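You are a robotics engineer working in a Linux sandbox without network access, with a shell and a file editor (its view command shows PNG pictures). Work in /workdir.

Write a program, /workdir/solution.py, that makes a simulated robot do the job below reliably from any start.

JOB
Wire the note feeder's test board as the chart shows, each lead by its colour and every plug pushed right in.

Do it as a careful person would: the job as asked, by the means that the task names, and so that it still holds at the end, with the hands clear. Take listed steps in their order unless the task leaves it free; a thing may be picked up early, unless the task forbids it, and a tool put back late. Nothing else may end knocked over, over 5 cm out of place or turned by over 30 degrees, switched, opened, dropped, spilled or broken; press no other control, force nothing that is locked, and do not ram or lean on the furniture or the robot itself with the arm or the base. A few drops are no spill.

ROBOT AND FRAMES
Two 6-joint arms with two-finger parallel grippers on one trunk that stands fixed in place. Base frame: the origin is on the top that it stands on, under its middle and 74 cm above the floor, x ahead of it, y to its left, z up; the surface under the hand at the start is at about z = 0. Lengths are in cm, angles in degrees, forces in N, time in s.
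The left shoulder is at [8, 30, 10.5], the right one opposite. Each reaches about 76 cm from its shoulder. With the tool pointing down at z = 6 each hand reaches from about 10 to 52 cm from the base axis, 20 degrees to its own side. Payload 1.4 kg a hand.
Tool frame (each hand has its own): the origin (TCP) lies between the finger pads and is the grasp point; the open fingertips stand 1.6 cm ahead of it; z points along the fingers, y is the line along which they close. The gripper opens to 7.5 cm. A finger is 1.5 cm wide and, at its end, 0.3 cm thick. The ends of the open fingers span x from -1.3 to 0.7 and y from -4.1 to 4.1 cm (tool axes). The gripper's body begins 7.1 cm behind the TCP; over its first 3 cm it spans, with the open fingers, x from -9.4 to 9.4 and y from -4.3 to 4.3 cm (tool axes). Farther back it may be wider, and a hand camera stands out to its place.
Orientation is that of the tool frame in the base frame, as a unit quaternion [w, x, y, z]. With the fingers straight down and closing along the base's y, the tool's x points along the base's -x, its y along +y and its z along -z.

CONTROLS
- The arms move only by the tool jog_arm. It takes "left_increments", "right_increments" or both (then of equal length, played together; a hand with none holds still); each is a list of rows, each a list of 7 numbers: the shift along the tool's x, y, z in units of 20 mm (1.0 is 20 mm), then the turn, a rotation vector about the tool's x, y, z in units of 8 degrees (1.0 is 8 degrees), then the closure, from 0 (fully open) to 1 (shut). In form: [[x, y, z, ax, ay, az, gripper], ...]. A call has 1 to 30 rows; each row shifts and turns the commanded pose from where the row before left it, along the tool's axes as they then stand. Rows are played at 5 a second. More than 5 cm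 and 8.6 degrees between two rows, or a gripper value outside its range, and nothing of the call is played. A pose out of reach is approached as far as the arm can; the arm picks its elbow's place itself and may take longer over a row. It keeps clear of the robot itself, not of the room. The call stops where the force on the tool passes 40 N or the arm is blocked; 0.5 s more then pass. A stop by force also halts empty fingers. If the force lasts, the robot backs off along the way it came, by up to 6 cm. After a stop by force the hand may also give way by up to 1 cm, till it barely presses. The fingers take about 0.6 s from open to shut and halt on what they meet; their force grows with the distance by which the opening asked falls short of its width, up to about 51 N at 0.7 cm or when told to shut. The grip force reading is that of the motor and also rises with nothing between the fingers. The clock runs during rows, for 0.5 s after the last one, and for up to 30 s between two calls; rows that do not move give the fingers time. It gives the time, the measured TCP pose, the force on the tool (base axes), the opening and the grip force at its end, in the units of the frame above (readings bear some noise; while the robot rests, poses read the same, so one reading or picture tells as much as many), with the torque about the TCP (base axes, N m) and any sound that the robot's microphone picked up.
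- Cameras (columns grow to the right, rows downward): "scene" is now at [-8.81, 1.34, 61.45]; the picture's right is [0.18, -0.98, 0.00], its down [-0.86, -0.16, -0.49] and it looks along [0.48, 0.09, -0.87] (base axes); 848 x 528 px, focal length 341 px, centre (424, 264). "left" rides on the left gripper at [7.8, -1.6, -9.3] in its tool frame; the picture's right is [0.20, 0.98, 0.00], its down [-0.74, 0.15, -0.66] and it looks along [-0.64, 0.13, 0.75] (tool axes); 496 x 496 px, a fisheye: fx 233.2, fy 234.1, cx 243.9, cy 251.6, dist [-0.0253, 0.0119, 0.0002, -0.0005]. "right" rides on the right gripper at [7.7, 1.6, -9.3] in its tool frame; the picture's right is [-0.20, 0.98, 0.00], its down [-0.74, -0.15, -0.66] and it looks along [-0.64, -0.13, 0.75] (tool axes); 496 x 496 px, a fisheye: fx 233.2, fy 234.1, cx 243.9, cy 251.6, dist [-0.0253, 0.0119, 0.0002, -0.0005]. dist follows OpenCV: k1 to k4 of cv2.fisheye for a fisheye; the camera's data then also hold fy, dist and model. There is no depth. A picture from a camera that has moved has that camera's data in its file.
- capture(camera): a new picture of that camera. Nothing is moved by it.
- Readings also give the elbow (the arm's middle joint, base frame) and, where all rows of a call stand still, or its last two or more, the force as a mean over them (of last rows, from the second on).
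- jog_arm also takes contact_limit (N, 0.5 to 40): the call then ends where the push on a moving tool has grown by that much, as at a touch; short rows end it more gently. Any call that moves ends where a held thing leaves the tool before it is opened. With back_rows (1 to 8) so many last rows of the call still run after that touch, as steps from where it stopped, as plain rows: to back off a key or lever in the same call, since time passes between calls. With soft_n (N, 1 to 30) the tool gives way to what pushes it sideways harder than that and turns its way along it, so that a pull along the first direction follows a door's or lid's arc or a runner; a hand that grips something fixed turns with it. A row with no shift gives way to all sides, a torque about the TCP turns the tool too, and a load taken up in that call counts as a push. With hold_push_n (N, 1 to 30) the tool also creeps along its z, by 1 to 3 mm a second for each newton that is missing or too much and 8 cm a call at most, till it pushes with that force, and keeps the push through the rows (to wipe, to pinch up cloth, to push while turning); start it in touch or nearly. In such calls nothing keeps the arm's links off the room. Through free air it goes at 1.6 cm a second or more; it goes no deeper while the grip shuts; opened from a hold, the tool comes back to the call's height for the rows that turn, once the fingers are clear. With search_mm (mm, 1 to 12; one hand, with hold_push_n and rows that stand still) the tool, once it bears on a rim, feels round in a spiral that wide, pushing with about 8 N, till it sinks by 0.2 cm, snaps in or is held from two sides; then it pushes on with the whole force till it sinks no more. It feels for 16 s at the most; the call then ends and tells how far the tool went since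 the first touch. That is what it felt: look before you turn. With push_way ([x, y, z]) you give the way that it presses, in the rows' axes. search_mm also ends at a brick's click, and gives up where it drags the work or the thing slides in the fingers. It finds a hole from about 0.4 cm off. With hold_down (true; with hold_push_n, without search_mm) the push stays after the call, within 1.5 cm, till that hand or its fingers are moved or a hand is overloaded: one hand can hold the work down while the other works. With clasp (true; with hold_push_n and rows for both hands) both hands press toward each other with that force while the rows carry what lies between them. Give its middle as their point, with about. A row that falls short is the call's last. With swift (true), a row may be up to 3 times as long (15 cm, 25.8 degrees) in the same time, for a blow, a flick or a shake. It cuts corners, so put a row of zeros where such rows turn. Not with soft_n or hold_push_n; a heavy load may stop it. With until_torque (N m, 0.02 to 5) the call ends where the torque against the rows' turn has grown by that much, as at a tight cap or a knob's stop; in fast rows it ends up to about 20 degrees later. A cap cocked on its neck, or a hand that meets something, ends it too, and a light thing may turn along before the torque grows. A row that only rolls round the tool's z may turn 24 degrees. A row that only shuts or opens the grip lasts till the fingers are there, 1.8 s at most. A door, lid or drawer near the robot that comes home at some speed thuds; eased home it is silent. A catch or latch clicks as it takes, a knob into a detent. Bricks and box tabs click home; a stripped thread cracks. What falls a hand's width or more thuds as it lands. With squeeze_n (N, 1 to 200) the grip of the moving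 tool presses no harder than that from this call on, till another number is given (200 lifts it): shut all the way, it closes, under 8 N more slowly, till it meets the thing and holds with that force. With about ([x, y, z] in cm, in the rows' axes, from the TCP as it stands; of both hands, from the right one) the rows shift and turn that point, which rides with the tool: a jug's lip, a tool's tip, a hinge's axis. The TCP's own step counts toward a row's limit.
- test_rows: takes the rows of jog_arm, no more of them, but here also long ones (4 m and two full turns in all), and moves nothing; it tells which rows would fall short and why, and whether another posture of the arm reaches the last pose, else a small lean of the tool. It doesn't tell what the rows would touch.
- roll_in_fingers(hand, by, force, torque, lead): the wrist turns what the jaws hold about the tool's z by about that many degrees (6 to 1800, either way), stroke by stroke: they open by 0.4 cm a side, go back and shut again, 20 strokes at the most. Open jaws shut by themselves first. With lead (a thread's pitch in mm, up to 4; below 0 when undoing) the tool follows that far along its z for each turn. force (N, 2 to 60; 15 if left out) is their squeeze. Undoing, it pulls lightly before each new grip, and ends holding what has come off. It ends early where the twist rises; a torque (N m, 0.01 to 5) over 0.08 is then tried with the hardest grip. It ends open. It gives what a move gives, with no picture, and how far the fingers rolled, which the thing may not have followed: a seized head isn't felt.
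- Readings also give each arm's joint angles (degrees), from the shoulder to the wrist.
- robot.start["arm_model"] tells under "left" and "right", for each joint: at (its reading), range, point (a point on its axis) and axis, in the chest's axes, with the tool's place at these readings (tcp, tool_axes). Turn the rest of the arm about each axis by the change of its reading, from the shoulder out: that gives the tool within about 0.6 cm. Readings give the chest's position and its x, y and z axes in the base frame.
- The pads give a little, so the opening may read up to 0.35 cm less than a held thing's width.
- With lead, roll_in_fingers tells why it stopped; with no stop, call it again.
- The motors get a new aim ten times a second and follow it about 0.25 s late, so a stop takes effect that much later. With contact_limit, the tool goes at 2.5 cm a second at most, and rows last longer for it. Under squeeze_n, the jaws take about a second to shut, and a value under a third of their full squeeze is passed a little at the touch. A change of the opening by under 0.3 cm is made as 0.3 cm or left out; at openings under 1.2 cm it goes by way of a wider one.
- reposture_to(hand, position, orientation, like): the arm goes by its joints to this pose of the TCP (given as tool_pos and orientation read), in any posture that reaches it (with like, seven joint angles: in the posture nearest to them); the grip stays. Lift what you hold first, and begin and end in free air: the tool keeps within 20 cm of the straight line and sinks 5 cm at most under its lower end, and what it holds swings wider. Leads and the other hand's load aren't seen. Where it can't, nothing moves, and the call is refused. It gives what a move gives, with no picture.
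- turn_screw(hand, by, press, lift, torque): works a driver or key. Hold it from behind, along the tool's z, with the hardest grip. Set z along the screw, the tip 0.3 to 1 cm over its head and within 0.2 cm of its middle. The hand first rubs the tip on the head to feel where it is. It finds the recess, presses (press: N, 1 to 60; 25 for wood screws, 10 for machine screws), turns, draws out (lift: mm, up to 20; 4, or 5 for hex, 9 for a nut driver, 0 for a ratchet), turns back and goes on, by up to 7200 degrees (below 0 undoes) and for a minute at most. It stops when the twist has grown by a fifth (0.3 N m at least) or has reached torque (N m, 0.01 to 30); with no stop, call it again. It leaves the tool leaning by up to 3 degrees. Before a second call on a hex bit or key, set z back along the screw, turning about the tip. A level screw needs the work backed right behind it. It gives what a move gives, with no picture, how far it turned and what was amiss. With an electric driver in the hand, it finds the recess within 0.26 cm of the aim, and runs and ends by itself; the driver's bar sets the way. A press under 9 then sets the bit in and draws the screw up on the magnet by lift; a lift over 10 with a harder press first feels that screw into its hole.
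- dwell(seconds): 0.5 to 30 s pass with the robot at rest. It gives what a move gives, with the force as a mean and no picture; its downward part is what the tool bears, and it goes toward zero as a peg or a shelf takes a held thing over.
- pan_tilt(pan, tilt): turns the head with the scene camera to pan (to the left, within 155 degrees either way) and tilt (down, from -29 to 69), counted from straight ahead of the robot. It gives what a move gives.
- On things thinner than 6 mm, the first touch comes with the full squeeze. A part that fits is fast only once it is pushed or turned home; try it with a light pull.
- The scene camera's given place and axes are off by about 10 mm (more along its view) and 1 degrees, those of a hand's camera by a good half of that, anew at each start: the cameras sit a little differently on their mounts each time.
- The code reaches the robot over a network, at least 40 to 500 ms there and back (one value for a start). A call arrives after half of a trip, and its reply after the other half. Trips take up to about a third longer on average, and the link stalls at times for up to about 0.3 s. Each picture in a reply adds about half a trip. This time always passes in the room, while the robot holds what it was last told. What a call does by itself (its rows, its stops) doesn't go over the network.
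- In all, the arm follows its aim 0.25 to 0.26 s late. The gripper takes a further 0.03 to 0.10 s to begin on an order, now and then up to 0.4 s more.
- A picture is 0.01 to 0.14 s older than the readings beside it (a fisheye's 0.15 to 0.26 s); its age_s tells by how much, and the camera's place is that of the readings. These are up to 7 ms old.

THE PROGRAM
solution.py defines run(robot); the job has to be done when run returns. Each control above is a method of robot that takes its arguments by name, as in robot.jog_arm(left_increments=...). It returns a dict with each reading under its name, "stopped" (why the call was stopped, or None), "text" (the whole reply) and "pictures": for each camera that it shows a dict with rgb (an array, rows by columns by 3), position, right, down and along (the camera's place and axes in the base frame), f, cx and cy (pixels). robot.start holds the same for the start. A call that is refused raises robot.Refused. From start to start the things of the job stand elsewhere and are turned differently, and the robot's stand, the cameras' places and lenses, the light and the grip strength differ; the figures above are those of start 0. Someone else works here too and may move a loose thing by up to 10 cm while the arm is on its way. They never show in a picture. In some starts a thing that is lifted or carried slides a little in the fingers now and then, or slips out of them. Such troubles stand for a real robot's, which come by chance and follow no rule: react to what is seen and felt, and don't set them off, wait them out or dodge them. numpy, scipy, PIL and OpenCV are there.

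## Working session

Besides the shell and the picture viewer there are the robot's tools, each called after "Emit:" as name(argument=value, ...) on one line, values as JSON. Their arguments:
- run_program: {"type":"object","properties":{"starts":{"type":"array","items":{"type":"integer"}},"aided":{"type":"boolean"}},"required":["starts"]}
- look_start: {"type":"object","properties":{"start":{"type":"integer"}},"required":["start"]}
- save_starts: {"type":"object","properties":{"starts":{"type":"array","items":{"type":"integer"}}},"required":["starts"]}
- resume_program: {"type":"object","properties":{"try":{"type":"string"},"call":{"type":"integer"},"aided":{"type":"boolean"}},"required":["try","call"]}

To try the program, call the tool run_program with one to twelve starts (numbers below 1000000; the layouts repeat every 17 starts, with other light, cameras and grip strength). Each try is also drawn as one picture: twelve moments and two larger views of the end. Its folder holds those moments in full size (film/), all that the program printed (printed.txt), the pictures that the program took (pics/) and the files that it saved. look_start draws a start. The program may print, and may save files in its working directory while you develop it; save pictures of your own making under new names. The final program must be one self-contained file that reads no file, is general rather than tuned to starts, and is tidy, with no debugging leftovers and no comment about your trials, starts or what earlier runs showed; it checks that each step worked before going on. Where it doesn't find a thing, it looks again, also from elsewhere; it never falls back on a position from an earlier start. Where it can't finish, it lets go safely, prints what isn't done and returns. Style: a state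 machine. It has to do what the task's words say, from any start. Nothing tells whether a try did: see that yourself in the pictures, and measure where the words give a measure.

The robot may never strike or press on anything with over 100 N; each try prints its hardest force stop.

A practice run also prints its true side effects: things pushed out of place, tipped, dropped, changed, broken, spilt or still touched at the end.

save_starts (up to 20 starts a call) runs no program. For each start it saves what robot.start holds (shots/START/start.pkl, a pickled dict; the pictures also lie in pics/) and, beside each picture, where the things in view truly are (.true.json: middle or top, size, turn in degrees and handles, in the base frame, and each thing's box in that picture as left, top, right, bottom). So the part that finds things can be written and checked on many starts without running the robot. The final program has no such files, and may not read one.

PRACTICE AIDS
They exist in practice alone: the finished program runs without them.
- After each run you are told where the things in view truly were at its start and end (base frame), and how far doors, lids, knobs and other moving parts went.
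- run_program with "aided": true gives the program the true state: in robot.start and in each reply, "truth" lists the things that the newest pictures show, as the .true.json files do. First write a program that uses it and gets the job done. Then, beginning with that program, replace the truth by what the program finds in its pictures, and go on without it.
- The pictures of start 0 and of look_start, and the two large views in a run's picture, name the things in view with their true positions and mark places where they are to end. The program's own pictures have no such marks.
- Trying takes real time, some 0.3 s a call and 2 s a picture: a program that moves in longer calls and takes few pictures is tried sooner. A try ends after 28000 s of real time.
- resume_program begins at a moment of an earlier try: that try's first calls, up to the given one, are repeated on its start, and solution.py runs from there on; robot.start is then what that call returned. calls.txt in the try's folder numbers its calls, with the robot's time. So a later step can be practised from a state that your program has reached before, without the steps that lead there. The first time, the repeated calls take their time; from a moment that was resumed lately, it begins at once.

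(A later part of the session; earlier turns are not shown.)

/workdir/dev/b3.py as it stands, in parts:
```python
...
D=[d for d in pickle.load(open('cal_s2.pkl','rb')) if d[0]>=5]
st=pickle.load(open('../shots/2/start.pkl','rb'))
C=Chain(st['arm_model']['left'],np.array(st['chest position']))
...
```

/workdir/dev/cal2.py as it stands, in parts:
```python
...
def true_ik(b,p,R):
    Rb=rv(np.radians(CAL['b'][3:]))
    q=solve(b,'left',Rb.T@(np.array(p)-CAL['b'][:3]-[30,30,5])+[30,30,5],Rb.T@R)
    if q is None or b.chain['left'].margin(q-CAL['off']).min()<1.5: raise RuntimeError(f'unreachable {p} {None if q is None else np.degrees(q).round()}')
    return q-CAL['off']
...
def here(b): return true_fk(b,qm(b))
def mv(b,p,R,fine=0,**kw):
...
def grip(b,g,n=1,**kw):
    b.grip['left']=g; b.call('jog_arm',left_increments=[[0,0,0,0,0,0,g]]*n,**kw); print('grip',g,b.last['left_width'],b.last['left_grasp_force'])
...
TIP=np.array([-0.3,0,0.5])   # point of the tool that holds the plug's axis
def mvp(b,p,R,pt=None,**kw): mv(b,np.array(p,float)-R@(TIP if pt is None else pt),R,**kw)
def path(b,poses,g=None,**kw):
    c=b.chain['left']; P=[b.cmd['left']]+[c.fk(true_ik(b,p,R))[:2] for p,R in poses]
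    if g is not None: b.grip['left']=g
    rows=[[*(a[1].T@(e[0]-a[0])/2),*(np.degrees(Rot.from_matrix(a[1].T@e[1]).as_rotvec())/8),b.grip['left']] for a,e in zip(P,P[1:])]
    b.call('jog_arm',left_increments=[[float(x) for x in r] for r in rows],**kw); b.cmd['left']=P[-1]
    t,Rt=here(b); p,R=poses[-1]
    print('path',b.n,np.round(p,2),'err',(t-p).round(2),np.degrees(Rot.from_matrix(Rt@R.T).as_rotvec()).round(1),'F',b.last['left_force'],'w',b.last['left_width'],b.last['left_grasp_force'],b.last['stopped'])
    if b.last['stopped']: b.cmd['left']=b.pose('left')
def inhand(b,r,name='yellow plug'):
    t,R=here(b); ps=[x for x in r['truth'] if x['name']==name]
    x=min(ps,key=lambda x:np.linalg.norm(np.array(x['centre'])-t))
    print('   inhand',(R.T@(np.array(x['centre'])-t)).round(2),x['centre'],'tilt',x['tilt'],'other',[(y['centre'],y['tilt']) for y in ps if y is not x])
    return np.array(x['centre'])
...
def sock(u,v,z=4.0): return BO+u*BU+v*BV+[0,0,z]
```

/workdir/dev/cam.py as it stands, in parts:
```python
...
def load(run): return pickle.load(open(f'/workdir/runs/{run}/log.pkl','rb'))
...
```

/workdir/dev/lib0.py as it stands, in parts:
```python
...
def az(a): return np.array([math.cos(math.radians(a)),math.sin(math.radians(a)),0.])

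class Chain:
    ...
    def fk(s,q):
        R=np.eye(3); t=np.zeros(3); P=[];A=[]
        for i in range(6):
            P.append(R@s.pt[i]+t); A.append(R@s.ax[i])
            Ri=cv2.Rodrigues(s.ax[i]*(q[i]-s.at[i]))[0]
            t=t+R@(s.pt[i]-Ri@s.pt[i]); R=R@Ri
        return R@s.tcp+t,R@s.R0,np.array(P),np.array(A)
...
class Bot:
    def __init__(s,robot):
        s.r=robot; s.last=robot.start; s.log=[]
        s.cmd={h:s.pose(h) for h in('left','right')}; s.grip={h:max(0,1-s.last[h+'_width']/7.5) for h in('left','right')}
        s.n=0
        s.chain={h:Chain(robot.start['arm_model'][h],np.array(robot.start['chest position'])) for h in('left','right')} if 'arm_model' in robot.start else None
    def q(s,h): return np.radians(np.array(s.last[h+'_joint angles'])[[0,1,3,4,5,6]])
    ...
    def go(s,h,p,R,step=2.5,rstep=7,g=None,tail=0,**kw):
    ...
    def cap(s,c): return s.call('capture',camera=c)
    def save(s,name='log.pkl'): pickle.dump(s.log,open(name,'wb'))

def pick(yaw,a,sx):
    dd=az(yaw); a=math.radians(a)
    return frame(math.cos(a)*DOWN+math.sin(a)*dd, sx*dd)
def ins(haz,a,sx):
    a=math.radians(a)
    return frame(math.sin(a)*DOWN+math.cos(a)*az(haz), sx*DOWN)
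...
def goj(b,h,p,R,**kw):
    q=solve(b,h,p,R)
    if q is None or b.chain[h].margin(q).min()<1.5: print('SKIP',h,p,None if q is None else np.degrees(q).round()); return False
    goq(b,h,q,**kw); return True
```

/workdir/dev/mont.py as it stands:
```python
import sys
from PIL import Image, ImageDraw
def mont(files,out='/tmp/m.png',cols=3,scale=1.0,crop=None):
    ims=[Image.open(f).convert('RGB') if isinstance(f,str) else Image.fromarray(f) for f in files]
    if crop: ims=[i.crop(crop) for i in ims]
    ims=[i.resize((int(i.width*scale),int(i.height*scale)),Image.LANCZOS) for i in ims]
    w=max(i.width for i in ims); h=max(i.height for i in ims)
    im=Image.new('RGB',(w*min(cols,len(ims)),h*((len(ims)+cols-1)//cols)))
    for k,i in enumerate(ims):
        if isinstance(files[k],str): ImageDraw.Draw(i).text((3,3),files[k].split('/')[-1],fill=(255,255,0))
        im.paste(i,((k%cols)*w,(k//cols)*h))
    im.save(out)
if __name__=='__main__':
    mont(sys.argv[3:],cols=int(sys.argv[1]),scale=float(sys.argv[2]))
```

```bash
cd /workdir/dev; cat > e7.py <<'E'
def run(robot):
  b=Bot(robot)
  try:
    goj(b,'right',(42,-17,7),pick(110,30,-1))
    P=np.array([36.6,0.6,0])
    R=pick(27,0,1)
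    mv(b,(34,10,12),pick(40,0,1))
    mv(b,P+[0,0,5],R,g=0.55,fine=1)
    mv(b,P+[0,0,2.5],R,fine=1); mv(b,P+[0,0,0.5],R)
    grip(b,1,squeeze_n=20); inhand(b,b.cap('left'))
    mvp(b,P+[-1,0,2.5],R)
    S=np.array([33,0,0.0]); yaw=32; F=np.array([-0.5,0,1.1]); A=35
    mvp(b,S+[0,0,-0.4],pick(yaw,0,1),pt=F); inhand(b,b.cap('left'))
    grip(b,0.74)
    S=here(b)[0]+here(b)[1]@F; S[2]=0.0
    for a0,a1 in ((0,A),):
        path(b,[(S-pick(yaw,a,1)@F,pick(yaw,a,1)) for a in np.linspace(a0,a1,8)[1:]]); inhand(b,b.cap('left')); b.cap('right')
    mvp(b,S+[0,0,-0.8],pick(yaw,A,1),pt=F); inhand(b,b.cap('left')); b.cap('right')
    grip(b,1,squeeze_n=200); inhand(b,b.cap('left')); b.cap('right')
    mvp(b,S+[0,0,6],pick(yaw,A,1)); inhand(b,b.cap('left')); b.cap('right')
    mvp(b,(32,4,9),pick(yaw+10,10,1)); inhand(b,b.cap('left')); b.cap('right')
    mvp(b,sock(9,-3,15),ins(-10,A,1)); inhand(b,b.cap('left')); b.cap('right'); b.cap('scene')
    goj(b,'right',(38,3,9),pick(105,45,-1))
    mvp(b,sock(7,-3,9),ins(-10,A,1)); inhand(b,b.cap('left')); b.cap('right'); b.cap('scene')
  finally:
    b.save()
E
cat lib0.py cal2.py e7.py > ../solution.py
```

```text
(no output)
```

Emit:
run_program(starts=[2], aided=true)

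```text
start 2: the program ran to its end; ended at 48 s after 37 calls; force stops 0; side effects: fd yellow lead a is still touched; picture: runs/009_start2/film.png
truly, at the start (base frame, cm): red lead middle [29.1, 7.1, 0.3]; red plug middle [38.8, 8.1, 0.6], turned 73.0 degrees; red plug middle [38.3, 4.1, 0.6], turned -85.0 degrees; yellow lead middle [27.2, -2.1, 0.3]; yellow plug middle [36.6, 0.6, 0.6], turned 83.0 degrees; yellow plug middle [36.9, -3.4, 0.6], turned -74.0 degrees; blue lead middle [41.1, 59.9, 0.3]; blue plug middle [43.9, 69.3, 0.6], turned 140.0 degrees; blue plug middle [47.4, 67.3, 0.6], turned -17.0 degrees; black lead middle [28.2, -12.6, 0.3]; black plug middle [37.1, -8.5, 0.6], turned 92.0 degrees; black plug middle [38.0, -12.4, 0.6], turned -65.0 degrees; test board middle [30.6, 32.2, 3.0], turned -97.0 degrees; wiring chart middle [59.9, 34.1, 13.3], turned -84.0 degrees
truly, at the end (base frame, cm): red lead middle [29.1, 7.1, 0.3]; red plug middle [38.8, 8.1, 0.6], turned 73.0 degrees; red plug middle [38.3, 4.1, 0.6], turned -93.0 degrees; yellow lead middle [29.2, 15.6, 8.8]; yellow plug middle [27.0, 24.4, 12.4], turned -19.0 degrees; yellow plug middle [36.0, 3.5, 1.1], turned 40.0 degrees; blue lead middle [41.1, 59.9, 0.3]; blue plug middle [43.9, 69.3, 0.6], turned 140.0 degrees; blue plug middle [47.4, 67.3, 0.6], turned -17.0 degrees; black lead middle [28.2, -12.6, 0.3]; black plug middle [37.1, -8.5, 0.6], turned 92.0 degrees; black plug middle [38.0, -12.4, 0.6], turned -65.0 degrees; test board middle [30.6, 32.2, 3.0], turned -97.0 degrees; wiring chart middle [59.9, 34.1, 13.3], turned -84.0 degrees
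goq right t=4.1 to [ 42. -17.   7.] err [-0.01 -0.33  0.42] dq [-0.2 -0.8  0.1  0.2  0.5  0.4] F [-1.4, -1.2, 1.1] w 7.51 stop None
mv 2 [34 10 12] err [ 0.21  0.23 -0.25] [0.7 0.5 0.9] F [2.4, -2.3, 0.8] w 7.51 0.0 None
mv 4 [36.6  0.6  5. ] err [ 0.15 -0.26  0.23] [-0.5 -0.3  0.2] F [-0.4, 0.7, 0.4] w 3.42 0.0 None
mv 6 [36.6  0.6  2.5] err [-0.04 -0.01  0.07] [-0.1 -0.   0.2] F [0.6, -0.3, 0.9] w 3.42 0.0 None
mv 7 [36.6  0.6  0.5] err [ 0.11 -0.1   0.71] [-0.5 -0.5  0.3] F [-0.6, -0.3, 0.7] w 3.42 0.0 None
grip 1 1.15 23.6
   inhand [-0.01  0.03  0.55] [36.7, 0.5, 0.6] tilt 90 other [([36.9, -3.4, 0.6], 90)]
mv 10 [35.87  0.74  3.  ] err [ 0.04  0.42 -1.17] [ 1.1  0.9 -0.1] F [0.7, 0.4, -2.0] w 1.15 23.7 None
mv 11 [33.42  0.26  0.7 ] err [0.91 0.12 0.48] [ 0.1 -1.2  0.4] F [4.7, -1.6, 2.6] w 1.13 22.9 None
   inhand [ 0.19 -0.01  0.58] [34.5, 0.5, 0.6] tilt 91 other [([36.8, -3.5, 0.6], 90)]
grip 0.74 1.94 0.0
path 14 [ 3.347e+01 -1.000e-02  1.190e+00] err [ 0.09 -0.06  0.47] [-0.5  0.5 -0.3] F [0.4, 1.3, 1.2] w 1.94 0.1 None
   inhand [ 0.43 -0.02  1.57] [34.6, 0.6, 0.6] tilt 90 other [([36.8, -3.5, 0.6], 90)]
mv 17 [ 3.347e+01 -1.000e-02  3.900e-01] err [ 0.02 -0.11  0.66] [-0.6  0.4 -0.1] F [-0.5, 1.5, 2.3] w 1.94 0.4 None
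   inhand [ 0.89 -0.02  1.03] [34.6, 0.6, 0.7] tilt 92 other [([36.8, -3.5, 0.6], 90)]
grip 1 1.13 60.3
   inhand [0.88 0.02 1.01] [34.7, 0.5, 0.7] tilt 91 other [([36.8, -3.5, 0.6], 90)]
mv 23 [33.62  0.09  6.58] err [-0.06  0.22 -0.97] [0.6 0.7 0. ] F [0.1, 0.6, -2.4] w 1.12 61.0 None
   inhand [0.65 0.14 1.07] [34.6, 0.8, 5.1] tilt 92 other [([36.8, -3.7, 0.6], 90)]
mv 26 [32.16  4.14  9.54] err [ 0.01 -0.13 -0.72] [0.7 0.  0.2] F [-2.1, 1.4, -1.5] w 1.12 60.2 None
   inhand [0.36 0.09 0.9 ] [32.6, 4.3, 8.0] tilt 68 other [([37.0, -3.9, 0.6], 90)]
mv 29 [25.95 23.73 15.04] err [-0.18 -0.07 -0.03] [ 0.6  0.4 -0.7] F [0.3, 0.2, 2.6] w 1.12 60.4 None
   inhand [-0.25  0.12  1.07] [26.8, 23.6, 14.6] tilt 3 other [([36.2, 3.5, 1.2], 64)]
goq right t=44.9 to [38.    2.99  9.01] err [-0.23 -0.52  0.35] dq [-0.2 -1.   0.5  0.9  0.4 -0.1] F [-2.4, -1.9, -1.1] w 7.51 stop None
[('left hand out of reach, approached as far as the arm can', "row 2 (row 2: the arm would meet the robot's body; short by 1.9 cm and 0.0 degrees)")]
mv 34 [26.2  25.72  9.04] err [-0.22 -1.25  3.82] [0.2 0.8 0.4] F [0.3, -1.3, 1.8] w 1.12 60.3 None
   inhand [-0.31  0.11  1.04] [27.0, 24.4, 12.5] tilt 3 other [([36.0, 3.5, 1.1], 66)]
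```

```bash
cd /workdir/dev; python3 show.py 009 left,right -c 4 -s 0.9 -r=-12:
```

```text
12
```

View /tmp/m.png

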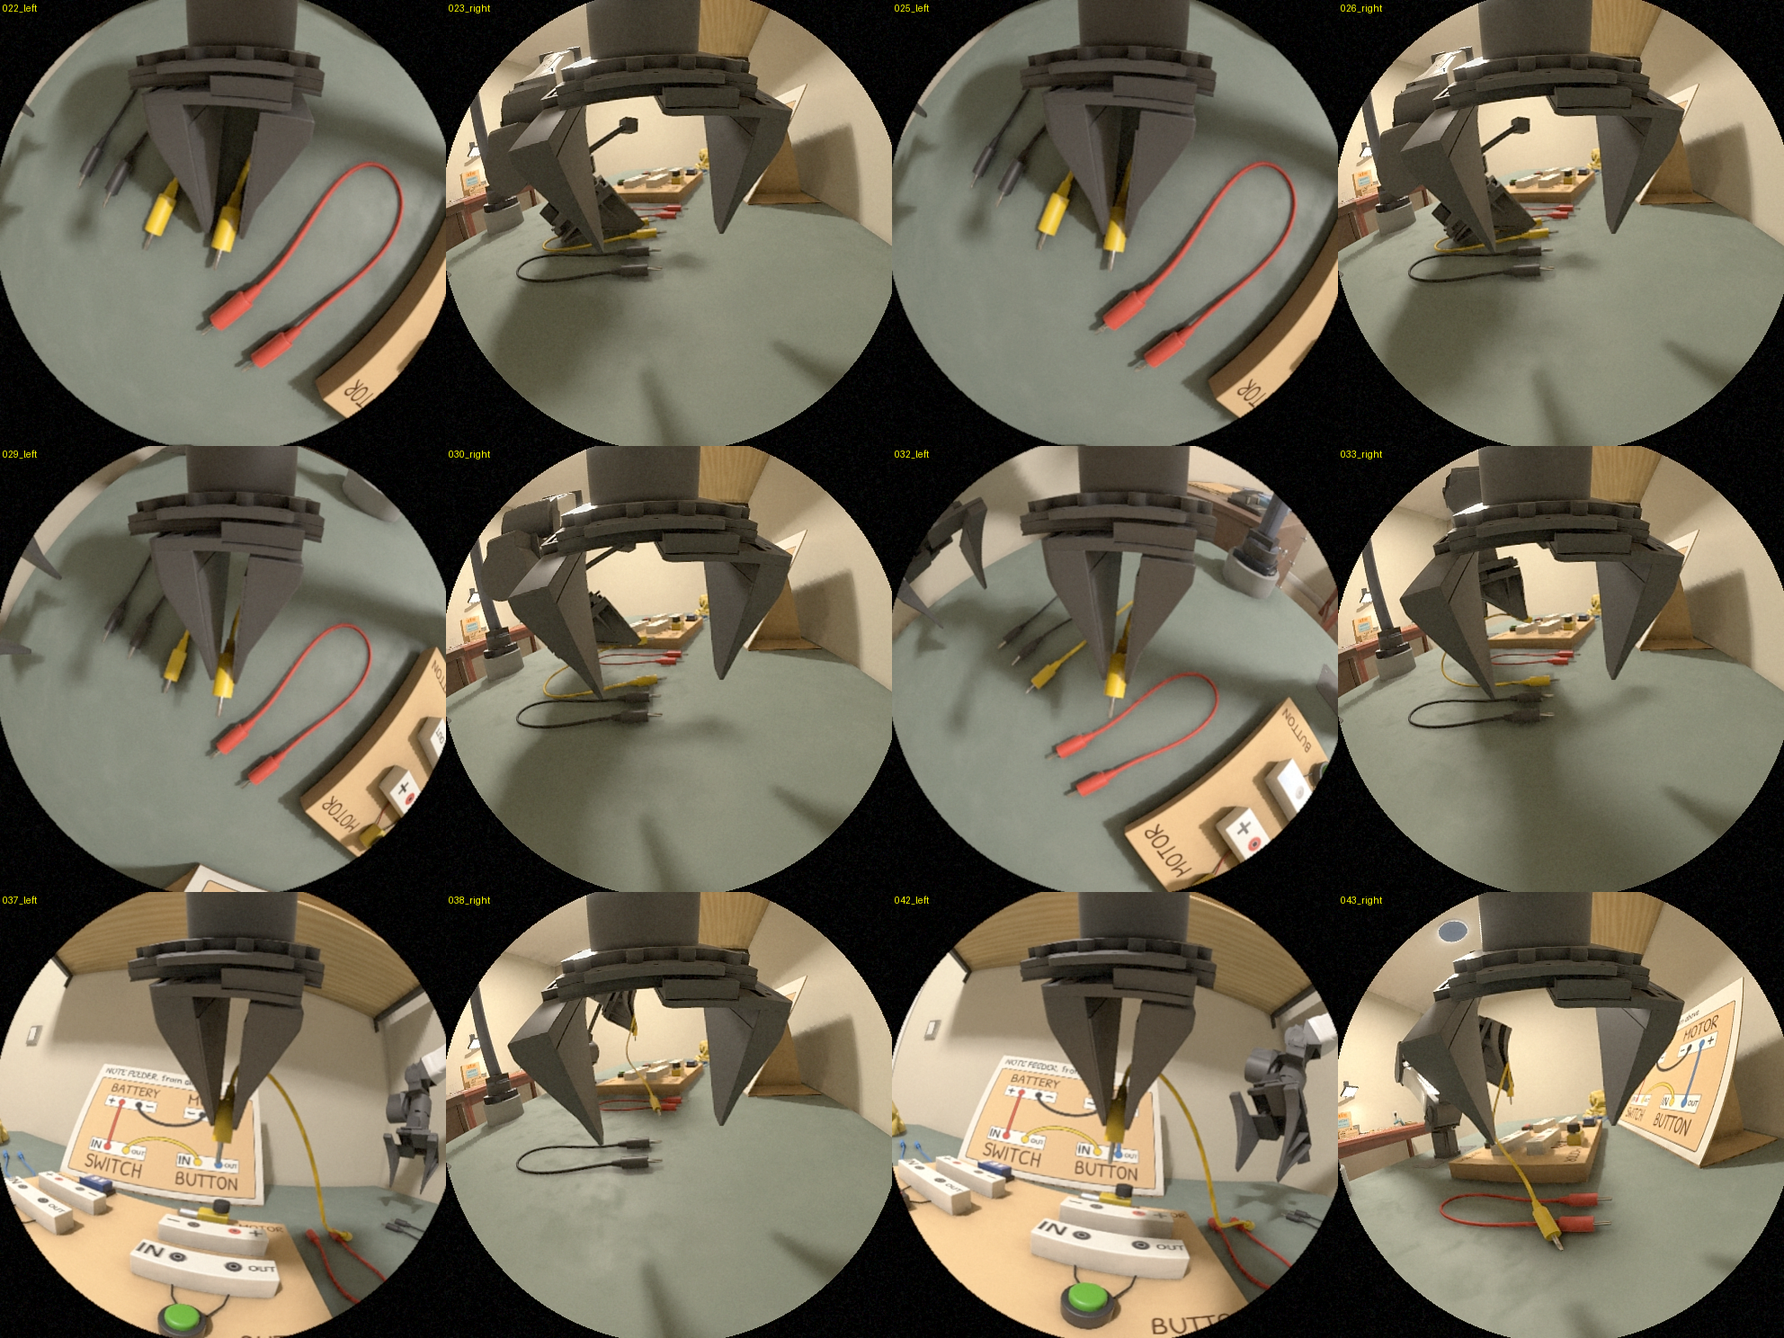

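```bash
cd /workdir/dev; cat > e8.py <<'E'
def run(robot):
  b=Bot(robot)
  try:
    goj(b,'right',(44,-17,6),pick(118,40,-1))
    P=np.array([36.4,0.6,0])
    R=pick(27,0,1)
    mv(b,(34,10,12),pick(40,0,1))
    mv(b,P+[0,0,5],R,g=0.55,fine=1)
    mv(b,P+[0,0,2.5],R,fine=1); mv(b,P+[0,0,0.3],R)
    grip(b,1,squeeze_n=4); inhand(b,b.cap('left'))
    yaw=32; F=np.array([-0.4,0,1.1]); A=34
    S=here(b)[0]+here(b)[1]@F; S[2]=-0.6
    for a0,a1 in ((0,17),(17,A)):
        path(b,[(S-pick(yaw,a,1)@F,pick(yaw,a,1)) for a in np.linspace(a0,a1,5)[1:]]); inhand(b,b.cap('left')); b.cap('right')
    S[2]=5
    mvp(b,S,pick(yaw,A,1),pt=F); inhand(b,b.cap('left'))
    mvp(b,S,pick(yaw,-30,1),pt=F); inhand(b,b.cap('left')); b.cap('right')
    S[2]=1.0
    mvp(b,S,pick(yaw,-30,1),pt=F,step=1); inhand(b,b.cap('left')); b.cap('right')
    for k,a in enumerate((-25,-20,-15,-10,-5)):
        mvp(b,S+az(yaw)*0.5*min(k+1,3),pick(yaw,a,1),pt=F,step=0.3); inhand(b,b.cap('left')); b.cap('right')
    grip(b,1,squeeze_n=200); inhand(b,b.cap('left')); b.cap('right')
    mvp(b,S+[0,0,6],pick(yaw,0,1),pt=F); inhand(b,b.cap('left')); b.cap('right')
  finally:
    b.save()
E
cat lib0.py cal2.py e8.py > ../solution.py
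```

```text
(no output)
```

Emit:
run_program(starts=[2], aided=true)

```text
start 2: the program crashed; ended at 22 s after 16 calls; force stops 0; side effects: fd yellow lead a is still touched; picture: runs/010_start2/film.png
truly, at the start (base frame, cm): red lead middle [29.1, 7.1, 0.3]; red plug middle [38.8, 8.1, 0.6], turned 73.0 degrees; red plug middle [38.3, 4.1, 0.6], turned -85.0 degrees; yellow lead middle [27.2, -2.1, 0.3]; yellow plug middle [36.6, 0.6, 0.6], turned 83.0 degrees; yellow plug middle [36.9, -3.4, 0.6], turned -74.0 degrees; blue lead middle [41.1, 59.9, 0.3]; blue plug middle [43.9, 69.3, 0.6], turned 140.0 degrees; blue plug middle [47.4, 67.3, 0.6], turned -17.0 degrees; black lead middle [28.2, -12.6, 0.3]; black plug middle [37.1, -8.5, 0.6], turned 92.0 degrees; black plug middle [38.0, -12.4, 0.6], turned -65.0 degrees; test board middle [30.6, 32.2, 3.0], turned -97.0 degrees; wiring chart middle [59.9, 34.1, 13.3], turned -84.0 degrees
truly, at the end (base frame, cm): red lead middle [29.1, 7.1, 0.3]; red plug middle [38.8, 8.1, 0.6], turned 73.0 degrees; red plug middle [38.3, 4.1, 0.6], turned -85.0 degrees; yellow lead middle [28.0, -4.0, 0.9]; yellow plug middle [36.5, 0.6, 5.0], turned 41.0 degrees; yellow plug middle [37.0, -3.6, 0.6], turned 105.0 degrees; blue lead middle [41.1, 59.9, 0.3]; blue plug middle [43.9, 69.3, 0.6], turned 140.0 degrees; blue plug middle [47.4, 67.3, 0.6], turned -17.0 degrees; black lead middle [28.2, -12.6, 0.3]; black plug middle [37.1, -8.5, 0.6], turned 92.0 degrees; black plug middle [38.0, -12.4, 0.6], turned -65.0 degrees; test board middle [30.6, 32.2, 3.0], turned -97.0 degrees; wiring chart middle [59.9, 34.1, 13.3], turned -84.0 degrees
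SKIP right (44, -17, 6) [   9.   39.   69.   87.   53. -114.]
mv 1 [34 10 12] err [ 0.16  0.08 -0.37] [0.8 0.6 1. ] F [-0.6, -0.5, -0.7] w 7.51 0.0 None
mv 3 [36.4  0.6  5. ] err [0.14 0.01 0.26] [-0.4 -0.3  0.1] F [-1.8, 2.8, 0.6] w 3.42 0.0 None
mv 5 [36.4  0.6  2.5] err [-0.07  0.04 -0.03] [ 0.1 -0.1  0. ] F [0.3, -0.1, 0.5] w 3.42 0.1 None
mv 6 [36.4  0.6  0.3] err [ 0.13 -0.15  0.75] [-0.5 -0.5  0.2] F [0.7, 0.7, 1.8] w 3.42 0.1 None
grip 1 1.17 7.4
   inhand [ 0.38 -0.01  0.3 ] [36.8, 0.7, 0.6] tilt 90 other [([36.9, -3.4, 0.6], 90)]
path 9 [36.17  0.37  0.57] err [ 0.13 -0.21  0.74] [-0.9  0.3 -0.4] F [-0.1, 0.0, 1.0] w 1.17 7.3 None
   inhand [ 0.52 -0.03  0.37] [36.8, 0.5, 1.1] tilt 106 other [([36.9, -3.4, 0.6], 90)]
path 12 [35.88  0.18  0.54] err [ 0.11 -0.27  1.05] [-1.  -0.2 -0.3] F [-1.4, 2.3, 2.4] w 1.19 7.8 None
   inhand [ 0.67 -0.03  0.55] [36.7, 0.4, 1.5] tilt 120 other [([36.9, -3.5, 0.6], 90)]
mv 15 [35.88  0.18  6.14] err [-0.12  0.11 -0.98] [ 1.1  0.8 -0.1] F [-1.0, 0.0, -2.3] w 1.17 7.9 None
   inhand [0.57 0.13 0.57] [36.5, 0.6, 5.0] tilt 120 other [([37.0, -3.6, 0.6], 90)]
Traceback (most recent call last):
  File "solution.py", line 187, in run
    mvp(b,S,pick(yaw,-30,1),pt=F); inhand(b,b.cap('left')); b.cap('right')
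    ~~~^^^^^^^^^^^^^^^^^^^^^^^^^^
  File "solution.py", line 155, in mvp
    def mvp(b,p,R,pt=None,**kw): mv(b,np.array(p,float)-R@(TIP if pt is None else pt),R,**kw)
                                 ~~^^^^^^^^^^^^^^^^^^^^^^^^^^^^^^^^^^^^^^^^^^^^^^^^^^^^^^^^^^
  File "solution.py", line 140, in mv
    q=true_ik(b,p,R); qc=q.copy()
  File "solution.py", line 135, in true_ik
    if q is None or b.chain['left'].margin(q-CAL['off']).min()<1.5: raise RuntimeError(f'unreachable {p} {None if q is None else np.degrees(q).round()}')
                                                                    ^^^^^^^^^^^^^^^^^^^^^^^^^^^^^^^^^^^^^^^^^^^^^^^^^^^^^^^^^^^^^^^^^^^^^^^^^^^^^^^^^^^^^
RuntimeError: unreachable [36.87577765  0.80873005  5.75262794] [  38.   42.   61.   89.   62. -113.]
```

```bash
cd /workdir/dev; cat > e8.py <<'E'
def run(robot):
  b=Bot(robot)
  try:
    goj(b,'right',(42,-17,7),pick(110,30,-1))
    P=np.array([36.4,0.6,0])
    R=pick(27,0,1)
    mv(b,(34,10,12),pick(40,0,1))
    mv(b,P+[0,0,5],R,g=0.55,fine=1)
    mv(b,P+[0,0,2.5],R,fine=1); mv(b,P+[0,0,0.3],R)
    grip(b,1,squeeze_n=2); inhand(b,b.cap('left'))
    yaw=32; F=np.array([-0.4,0,1.1]); A=34
    S=here(b)[0]+here(b)[1]@F; S[2]=-0.6
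    path(b,[(S-pick(yaw,a,1)@F,pick(yaw,a,1)) for a in np.linspace(0,A,8)[1:]]); inhand(b,b.cap('left')); b.cap('right')
    for z in (-1.2,-1.8,-2.5):
        S[2]=z; mvp(b,S,pick(yaw,A,1),pt=F); inhand(b,b.cap('left')); b.cap('right')
    S[2]=5
    mvp(b,S,pick(yaw,A,1),pt=F); inhand(b,b.cap('left'))
    S=np.array([45,2,5.]); yaw=100
    mvp(b,S,pick(yaw,-30,1),pt=F); inhand(b,b.cap('left')); b.cap('right')
    S[2]=0.8
    mvp(b,S,pick(yaw,-30,1),pt=F,step=1); inhand(b,b.cap('left')); b.cap('right')
    for k,a in enumerate((-25,-20,-15,-10,-5)):
        mvp(b,S+az(yaw)*0.5*min(k+1,3),pick(yaw,a,1),pt=F,step=0.3); inhand(b,b.cap('left')); b.cap('right')
    grip(b,1,squeeze_n=200); inhand(b,b.cap('left')); b.cap('right')
    mvp(b,S+[0,0,6],pick(yaw,0,1),pt=F); inhand(b,b.cap('left')); b.cap('right')
  finally:
    b.save()
E
cat lib0.py cal2.py e8.py > ../solution.py
```

```text
(no output)
```

Emit:
run_program(starts=[2], aided=true)

```text
start 2: the program crashed; ended at 53 s after 47 calls; force stops 0; side effects: fd yellow lead a is still touched; fd yellow lead b is still touched; picture: runs/011_start2/film.png
truly, at the start (base frame, cm): red lead middle [29.1, 7.1, 0.3]; red plug middle [38.8, 8.1, 0.6], turned 73.0 degrees; red plug middle [38.3, 4.1, 0.6], turned -85.0 degrees; yellow lead middle [27.2, -2.1, 0.3]; yellow plug middle [36.6, 0.6, 0.6], turned 83.0 degrees; yellow plug middle [36.9, -3.4, 0.6], turned -74.0 degrees; blue lead middle [41.1, 59.9, 0.3]; blue plug middle [43.9, 69.3, 0.6], turned 140.0 degrees; blue plug middle [47.4, 67.3, 0.6], turned -17.0 degrees; black lead middle [28.2, -12.6, 0.3]; black plug middle [37.1, -8.5, 0.6], turned 92.0 degrees; black plug middle [38.0, -12.4, 0.6], turned -65.0 degrees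; test board middle [30.6, 32.2, 3.0], turned -97.0 degrees; wiring chart middle [59.9, 34.1, 13.3], turned -84.0 degrees
truly, at the end (base frame, cm): red lead middle [29.1, 7.1, 0.3]; red plug middle [38.8, 8.1, 0.6], turned 73.0 degrees; red plug middle [38.3, 4.1, 0.6], turned -85.0 degrees; yellow lead middle [46.8, -5.5, 2.0]; yellow plug middle [44.9, 4.1, 1.9], turned -101.0 degrees; yellow plug middle [44.7, 2.7, 0.6], turned -150.0 degrees; blue lead middle [41.1, 59.9, 0.3]; blue plug middle [43.9, 69.3, 0.6], turned 140.0 degrees; blue plug middle [47.4, 67.3, 0.6], turned -17.0 degrees; black lead middle [28.2, -12.6, 0.3]; black plug middle [37.1, -8.5, 0.6], turned 101.0 degrees; black plug middle [38.0, -12.4, 0.6], turned -65.0 degrees; test board middle [30.6, 32.2, 3.0], turned -97.0 degrees; wiring chart middle [59.9, 34.1, 13.3], turned -84.0 degrees
 0.32 -1.38] [ 1.8  1.5 -0.4] F [-2.8, 0.7, -2.1] w 1.21 4.8 None
   inhand [-0.1  -0.01  0.47] [44.4, 2.9, 4.0] tilt 45 other [([45.4, -0.6, 1.0], 70)]
mv 27 [44.84  2.88  1.55] err [ 0.12 -0.1   0.51] [ 0.2 -0.9 -0.3] F [1.7, -1.0, 3.6] w 1.21 5.7 None
   inhand [-0.13  0.08  0.38] [45.1, 2.5, 1.8] tilt 44 other [([45.1, 1.1, 0.6], 90)]
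mv 30 [44.77  3.31  1.63] err [0.07 0.03 0.32] [-1.  -0.4  0.1] F [-3.4, 3.0, -0.7] w 1.21 4.7 None
   inhand [-0.04  0.14  0.29] [45.0, 3.2, 1.7] tilt 48 other [([44.9, 1.7, 0.6], 90)]
mv 33 [44.7   3.73  1.7 ] err [ 0.04 -0.01  0.31] [-1.1 -0.4  0. ] F [-0.4, -0.5, 2.4] w 1.21 5.0 None
   inhand [0.07 0.16 0.3 ] [44.9, 3.7, 1.7] tilt 53 other [([44.9, 2.1, 0.6], 90)]
mv 36 [44.62  4.14  1.76] err [ 0.03 -0.01  0.35] [-1.  -0.4 -0. ] F [0.8, 0.0, 0.1] w 1.21 5.4 None
   inhand [0.13 0.16 0.29] [44.8, 4.2, 1.8] tilt 58 other [([44.8, 2.7, 0.6], 90)]
mv 39 [44.64  4.05  1.81] err [-0.01  0.03  0.36] [-0.9 -0.3 -0.3] F [-6.2, 4.6, -2.1] w 1.21 4.9 None
   inhand [0.14 0.19 0.26] [44.8, 4.2, 1.9] tilt 63 other [([44.8, 2.7, 0.6], 90)]
mv 42 [44.65  3.96  1.86] err [-0.01  0.01  0.31] [-1.  -0.3 -0.1] F [-8.0, 5.4, -1.9] w 1.21 5.1 None
   inhand [0.11 0.28 0.26] [44.9, 4.1, 1.9] tilt 68 other [([44.7, 2.7, 0.6], 90)]
grip 1 1.12 60.0
   inhand [0.16 0.24 0.26] [44.9, 4.1, 1.9] tilt 68 other [([44.7, 2.7, 0.6], 90)]
Traceback (most recent call last):
  File "solution.py", line 195, in run
    mvp(b,S+[0,0,6],pick(yaw,0,1),pt=F); inhand(b,b.cap('left')); b.cap('right')
    ~~~^^^^^^^^^^^^^^^^^^^^^^^^^^^^^^^^
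  File "solution.py", line 155, in mvp
    def mvp(b,p,R,pt=None,**kw): mv(b,np.array(p,float)-R@(TIP if pt is None else pt),R,**kw)
                                 ~~^^^^^^^^^^^^^^^^^^^^^^^^^^^^^^^^^^^^^^^^^^^^^^^^^^^^^^^^^^
  File "solution.py", line 140, in mv
    q=true_ik(b,p,R); qc=q.copy()
  File "solution.py", line 135, in true_ik
    if q is None or b.chain['left'].margin(q-CAL['off']).min()<1.5: raise RuntimeError(f'unreachable {p} {None if q is None else np.degrees(q).round()}')
                                                                    ^^^^^^^^^^^^^^^^^^^^^^^^^^^^^^^^^^^^^^^^^^^^^^^^^^^^^^^^^^^^^^^^^^^^^^^^^^^^^^^^^^^^^
RuntimeError: unreachable [44.93054073  2.3939231   7.9       ] None
```

```bash
cd /workdir/dev; head -22 ../runs/011_start2/printed.txt; python3 show.py 011 left,right -c 5 -s 1.4 -r 2: -k "(130,160,370,400)"
```

```text
goq right t=4.1 to [ 42. -17.   7.] err [ 0.   -0.33  0.48] dq [-0.3 -0.8 -0.1  0.3  0.5  0.6] F [-2.6, -2.3, 0.8] w 7.51 stop None
mv 2 [34 10 12] err [ 0.21  0.15 -0.26] [0.7 0.5 0.9] F [-0.5, 0.7, -1.1] w 7.51 0.0 None
mv 4 [36.4  0.6  5. ] err [ 0.16 -0.29  0.25] [-0.5 -0.5  0.2] F [-0.1, -0.5, 1.3] w 3.42 0.1 None
mv 6 [36.4  0.6  2.5] err [-0.1   0.01  0.05] [0.1 0.  0. ] F [0.8, -0.1, 1.4] w 3.42 0.0 None
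mv 7 [36.4  0.6  0.3] err [ 0.05 -0.15  0.75] [-0.4 -0.3  0.1] F [-0.1, -0.8, 1.7] w 3.42 0.1 None
grip 1 1.21 6.3
   inhand [0.19 0.02 0.3 ] [36.7, 0.6, 0.6] tilt 90 other [([36.9, -3.4, 0.6], 90)]
path 10 [35.93  0.19  0.54] err [ 0.1  -0.22  0.66] [-0.9  0.1  0.1] F [0.3, -0.1, 0.7] w 1.21 4.8 None
   inhand [ 0.61 -0.01  0.52] [36.7, 0.4, 1.1] tilt 107 other [([36.9, -3.5, 0.6], 90)]
mv 13 [35.93  0.19 -0.06] err [ 0.11 -0.25  1.08] [-0.8 -0.3  0. ] F [-1.3, 2.7, 2.4] w 1.21 4.6 None
   inhand [0.73 0.01 0.51] [36.8, 0.4, 1.0] tilt 107 other [([36.9, -3.4, 0.6], 90)]
mv 16 [35.93  0.19 -0.66] err [ 0.13 -0.25  1.64] [-0.6 -0.8 -0.1] F [-0.3, 0.4, 5.9] w 1.21 5.4 None
   inhand [ 0.74 -0.    0.47] [36.8, 0.4, 1.0] tilt 107 other [([36.9, -3.4, 0.7], 92)]
mv 19 [35.93  0.19 -1.36] err [ 0.21 -0.2   2.3 ] [-0.4 -1.2 -0.2] F [-1.9, -0.2, 7.8] w 1.21 4.8 None
   inhand [0.68 0.01 0.39] [36.8, 0.4, 1.0] tilt 107 other [([36.9, -3.4, 0.7], 92)]
mv 22 [35.93  0.19  6.14] err [ 0.05  0.14 -0.66] [ 1.6 -0.3 -0.2] F [0.5, -0.2, -1.6] w 1.21 4.7 None
   inhand [0.51 0.1  0.44] [36.6, 0.6, 5.4] tilt 107 other [([37.0, -3.6, 0.6], 90)]
mv 24 [44.84  2.88  5.75] err [-0.48  0.32 -1.38] [ 1.8  1.5 -0.4] F [-2.8, 0.7, -2.1] w 1.21 4.8 None
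   inhand [-0.1  -0.01  0.47] [44.4, 2.9, 4.0] tilt 45 other [([45.4, -0.6, 1.0], 70)]
mv 27 [44.84  2.88  1.55] err [ 0.12 -0.1   0.51] [ 0.2 -0.9 -0.3] F [1.7, -1.0, 3.6] w 1.21 5.7 None
   inhand [-0.13  0.08  0.38] [45.1, 2.5, 1.8] tilt 44 other [([45.1, 1.1, 0.6], 90)]
mv 30 [44.77  3.31  1.63] err [0.07 0.03 0.32] [-1.  -0.4  0.1] F [-3.4, 3.0, -0.7] w 1.21 4.7 None
26
```

View /tmp/m.png

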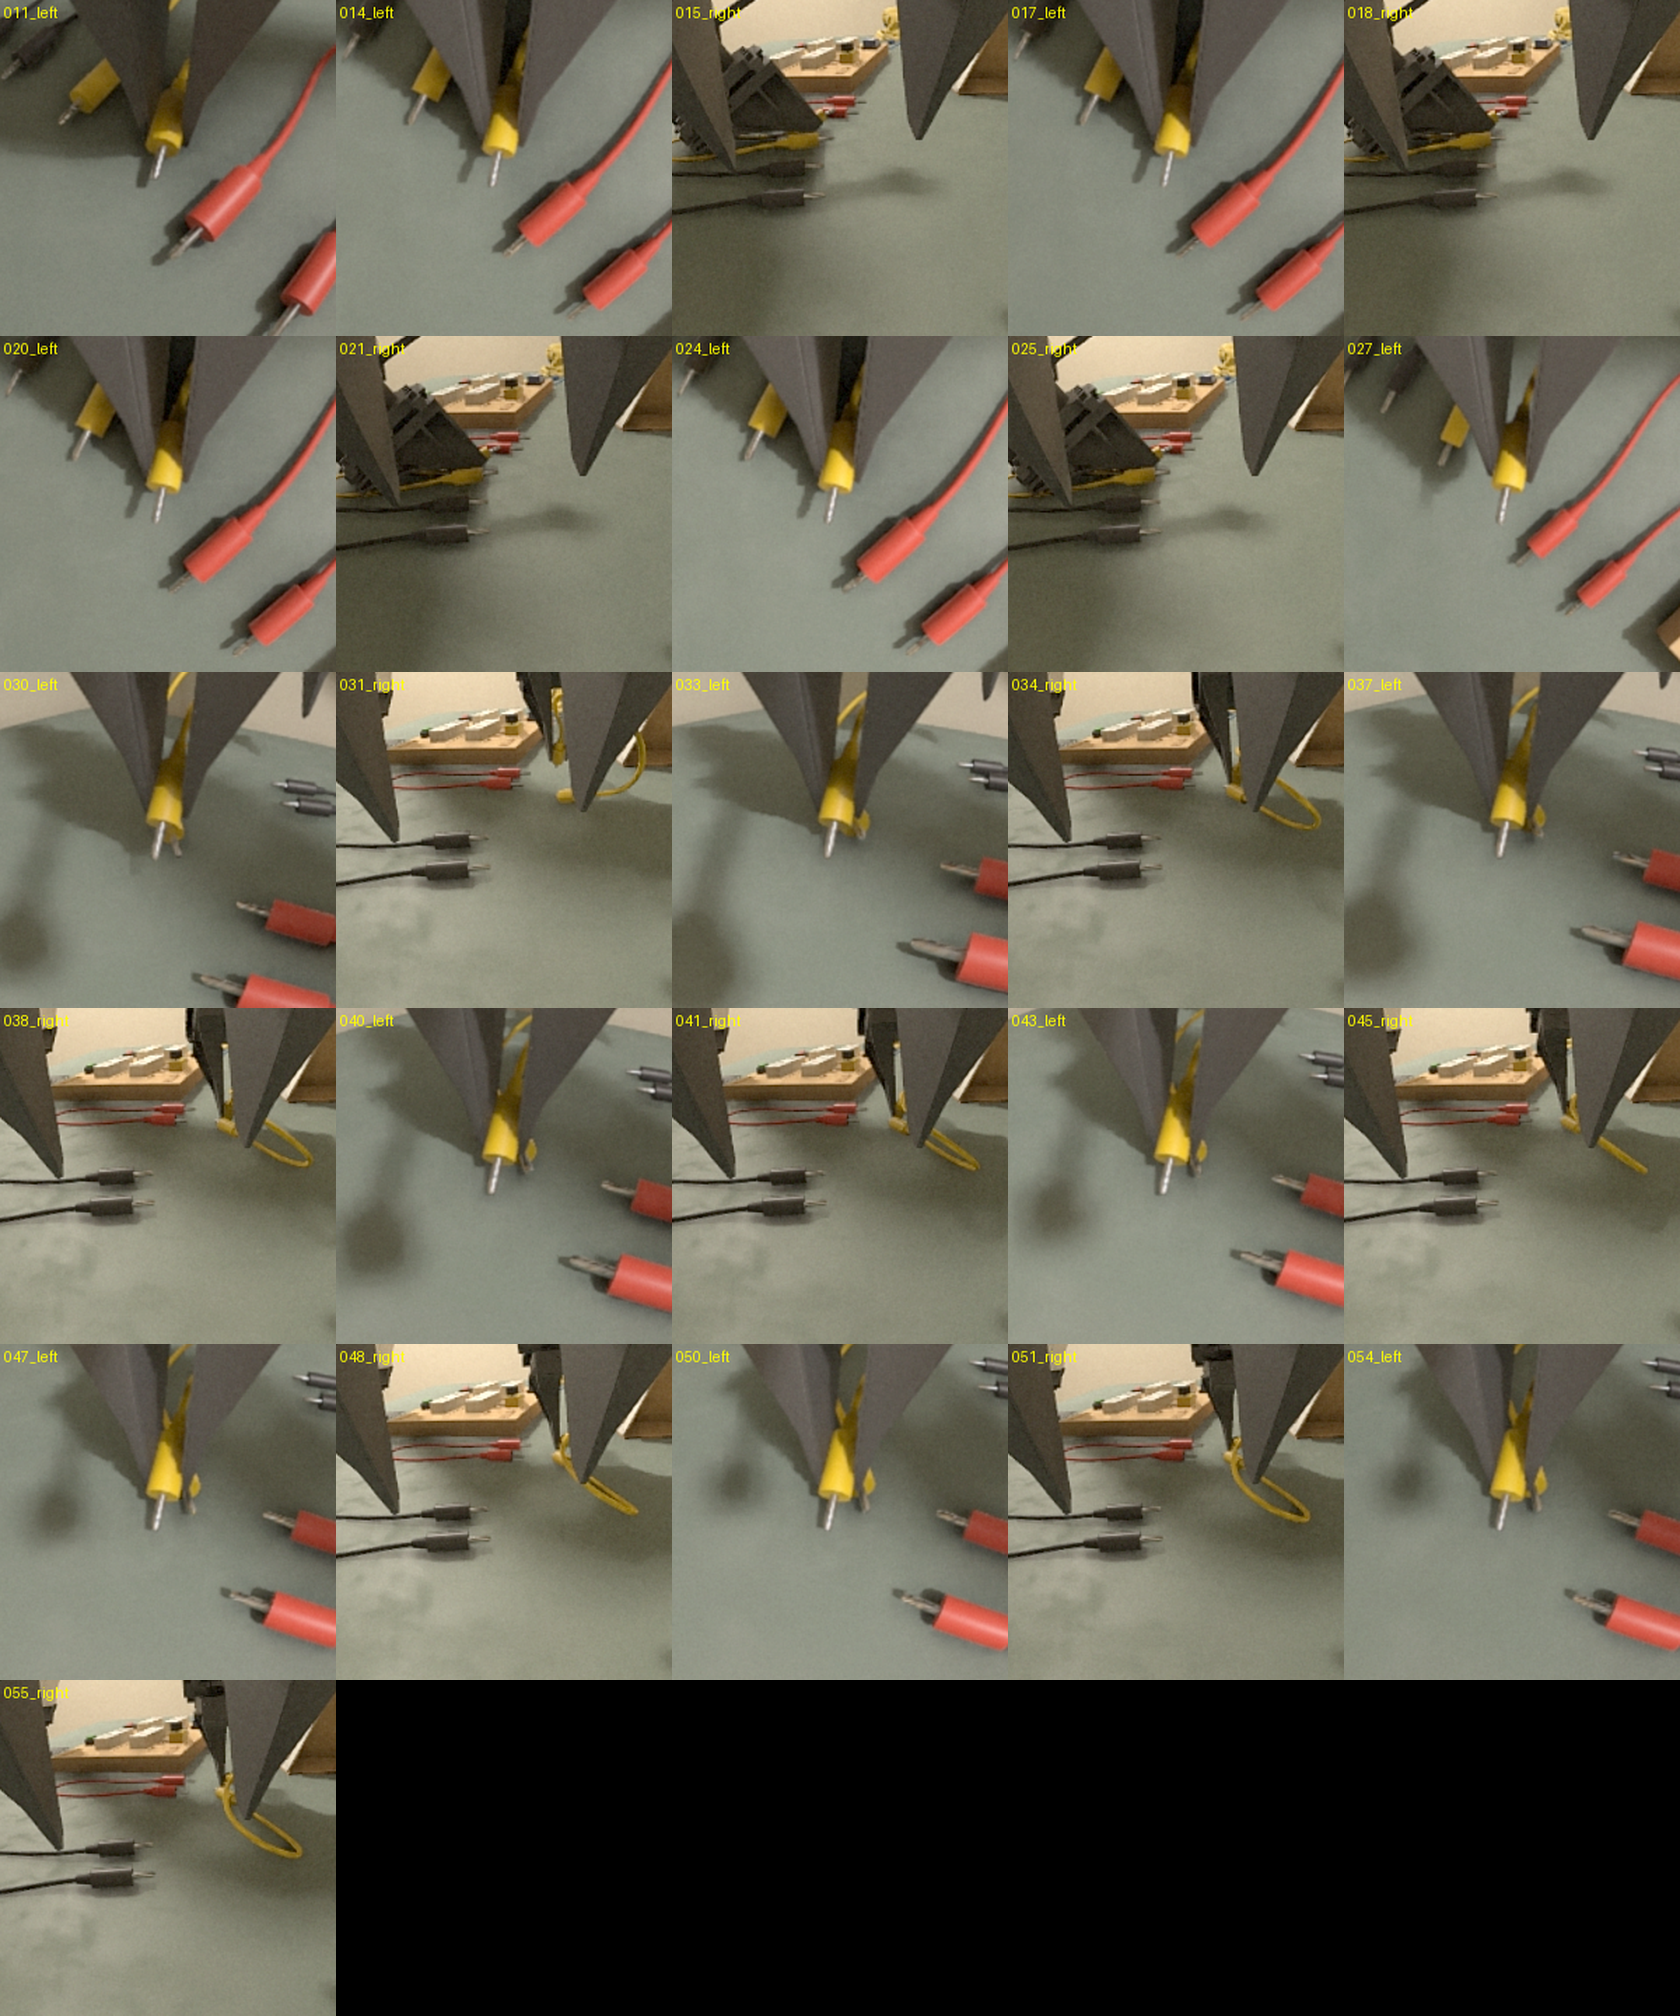

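```bash
cd /workdir/dev; python3 - <<'E'
import pickle
d=pickle.load(open('../shots/2/start.pkl','rb'))
open('model2.py','w').write('MODEL='+repr(d['arm_model'])+'\nCHEST='+repr(d['chest position'])+'''
def resumed(robot,left,right=None,g=1):
    robot.start=dict(robot.start); robot.start['arm_model']=MODEL; robot.start['chest position']=CHEST
    b=Bot(robot); b.cmd['left']=b.chain['left'].fk(true_ik(b,*left))[:2]; b.grip['left']=g
    if right: b.cmd['right']=(np.array(right[0],float),right[1])
    return b
''')
E
sed -n 28,40p ../runs/009_start2/calls.txt | cut -c1-150
cat > e9.py <<'E'
def run(robot):
  A=35
  R=ins(-10,A,1)
  b=resumed(robot,(sock(9,-3,15)-R@TIP,R),((42,-17,7),pick(110,30,-1)))
  try:
    goj(b,'right',(40,1,9),pick(115,45,-1))
    R=ins(-72,A-2,1); C=np.array([-0.25,0.12,1.07])
    mvp(b,sock(11,-3,12),R,pt=C); inhand(b,b.cap('left'))
    T=sock(11,-3,7.2); off=np.zeros(3)
    for i in range(3):
        mvp(b,T+off,R,pt=C,fine=2); c=inhand(b,b.cap('left')); off+=T-c; print(T-c)
    b.cap('right')
    p,R=b.cmd['left']
    for i in range(12):
        p=p+[0,0,-0.5]; b.go('left',p,R,step=0.5); print(b.last['text'][-200:] if 'sound' in b.last['text'] else ''); inhand(b,b.cap('left'))
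        if i%3==2: b.cap('right')
  finally:
    b.save()
E
cat lib0.py cal2.py model2.py e9.py > ../solution.py
```

```text
28 35.4 s capture
29 40.4 s jog_arm
30 40.8 s capture
31 41.3 s capture
32 41.9 s capture
33 44.9 s jog_arm
34 46.1 s jog_arm
35 46.5 s capture
36 47.1 s capture
37 47.6 s capture
```

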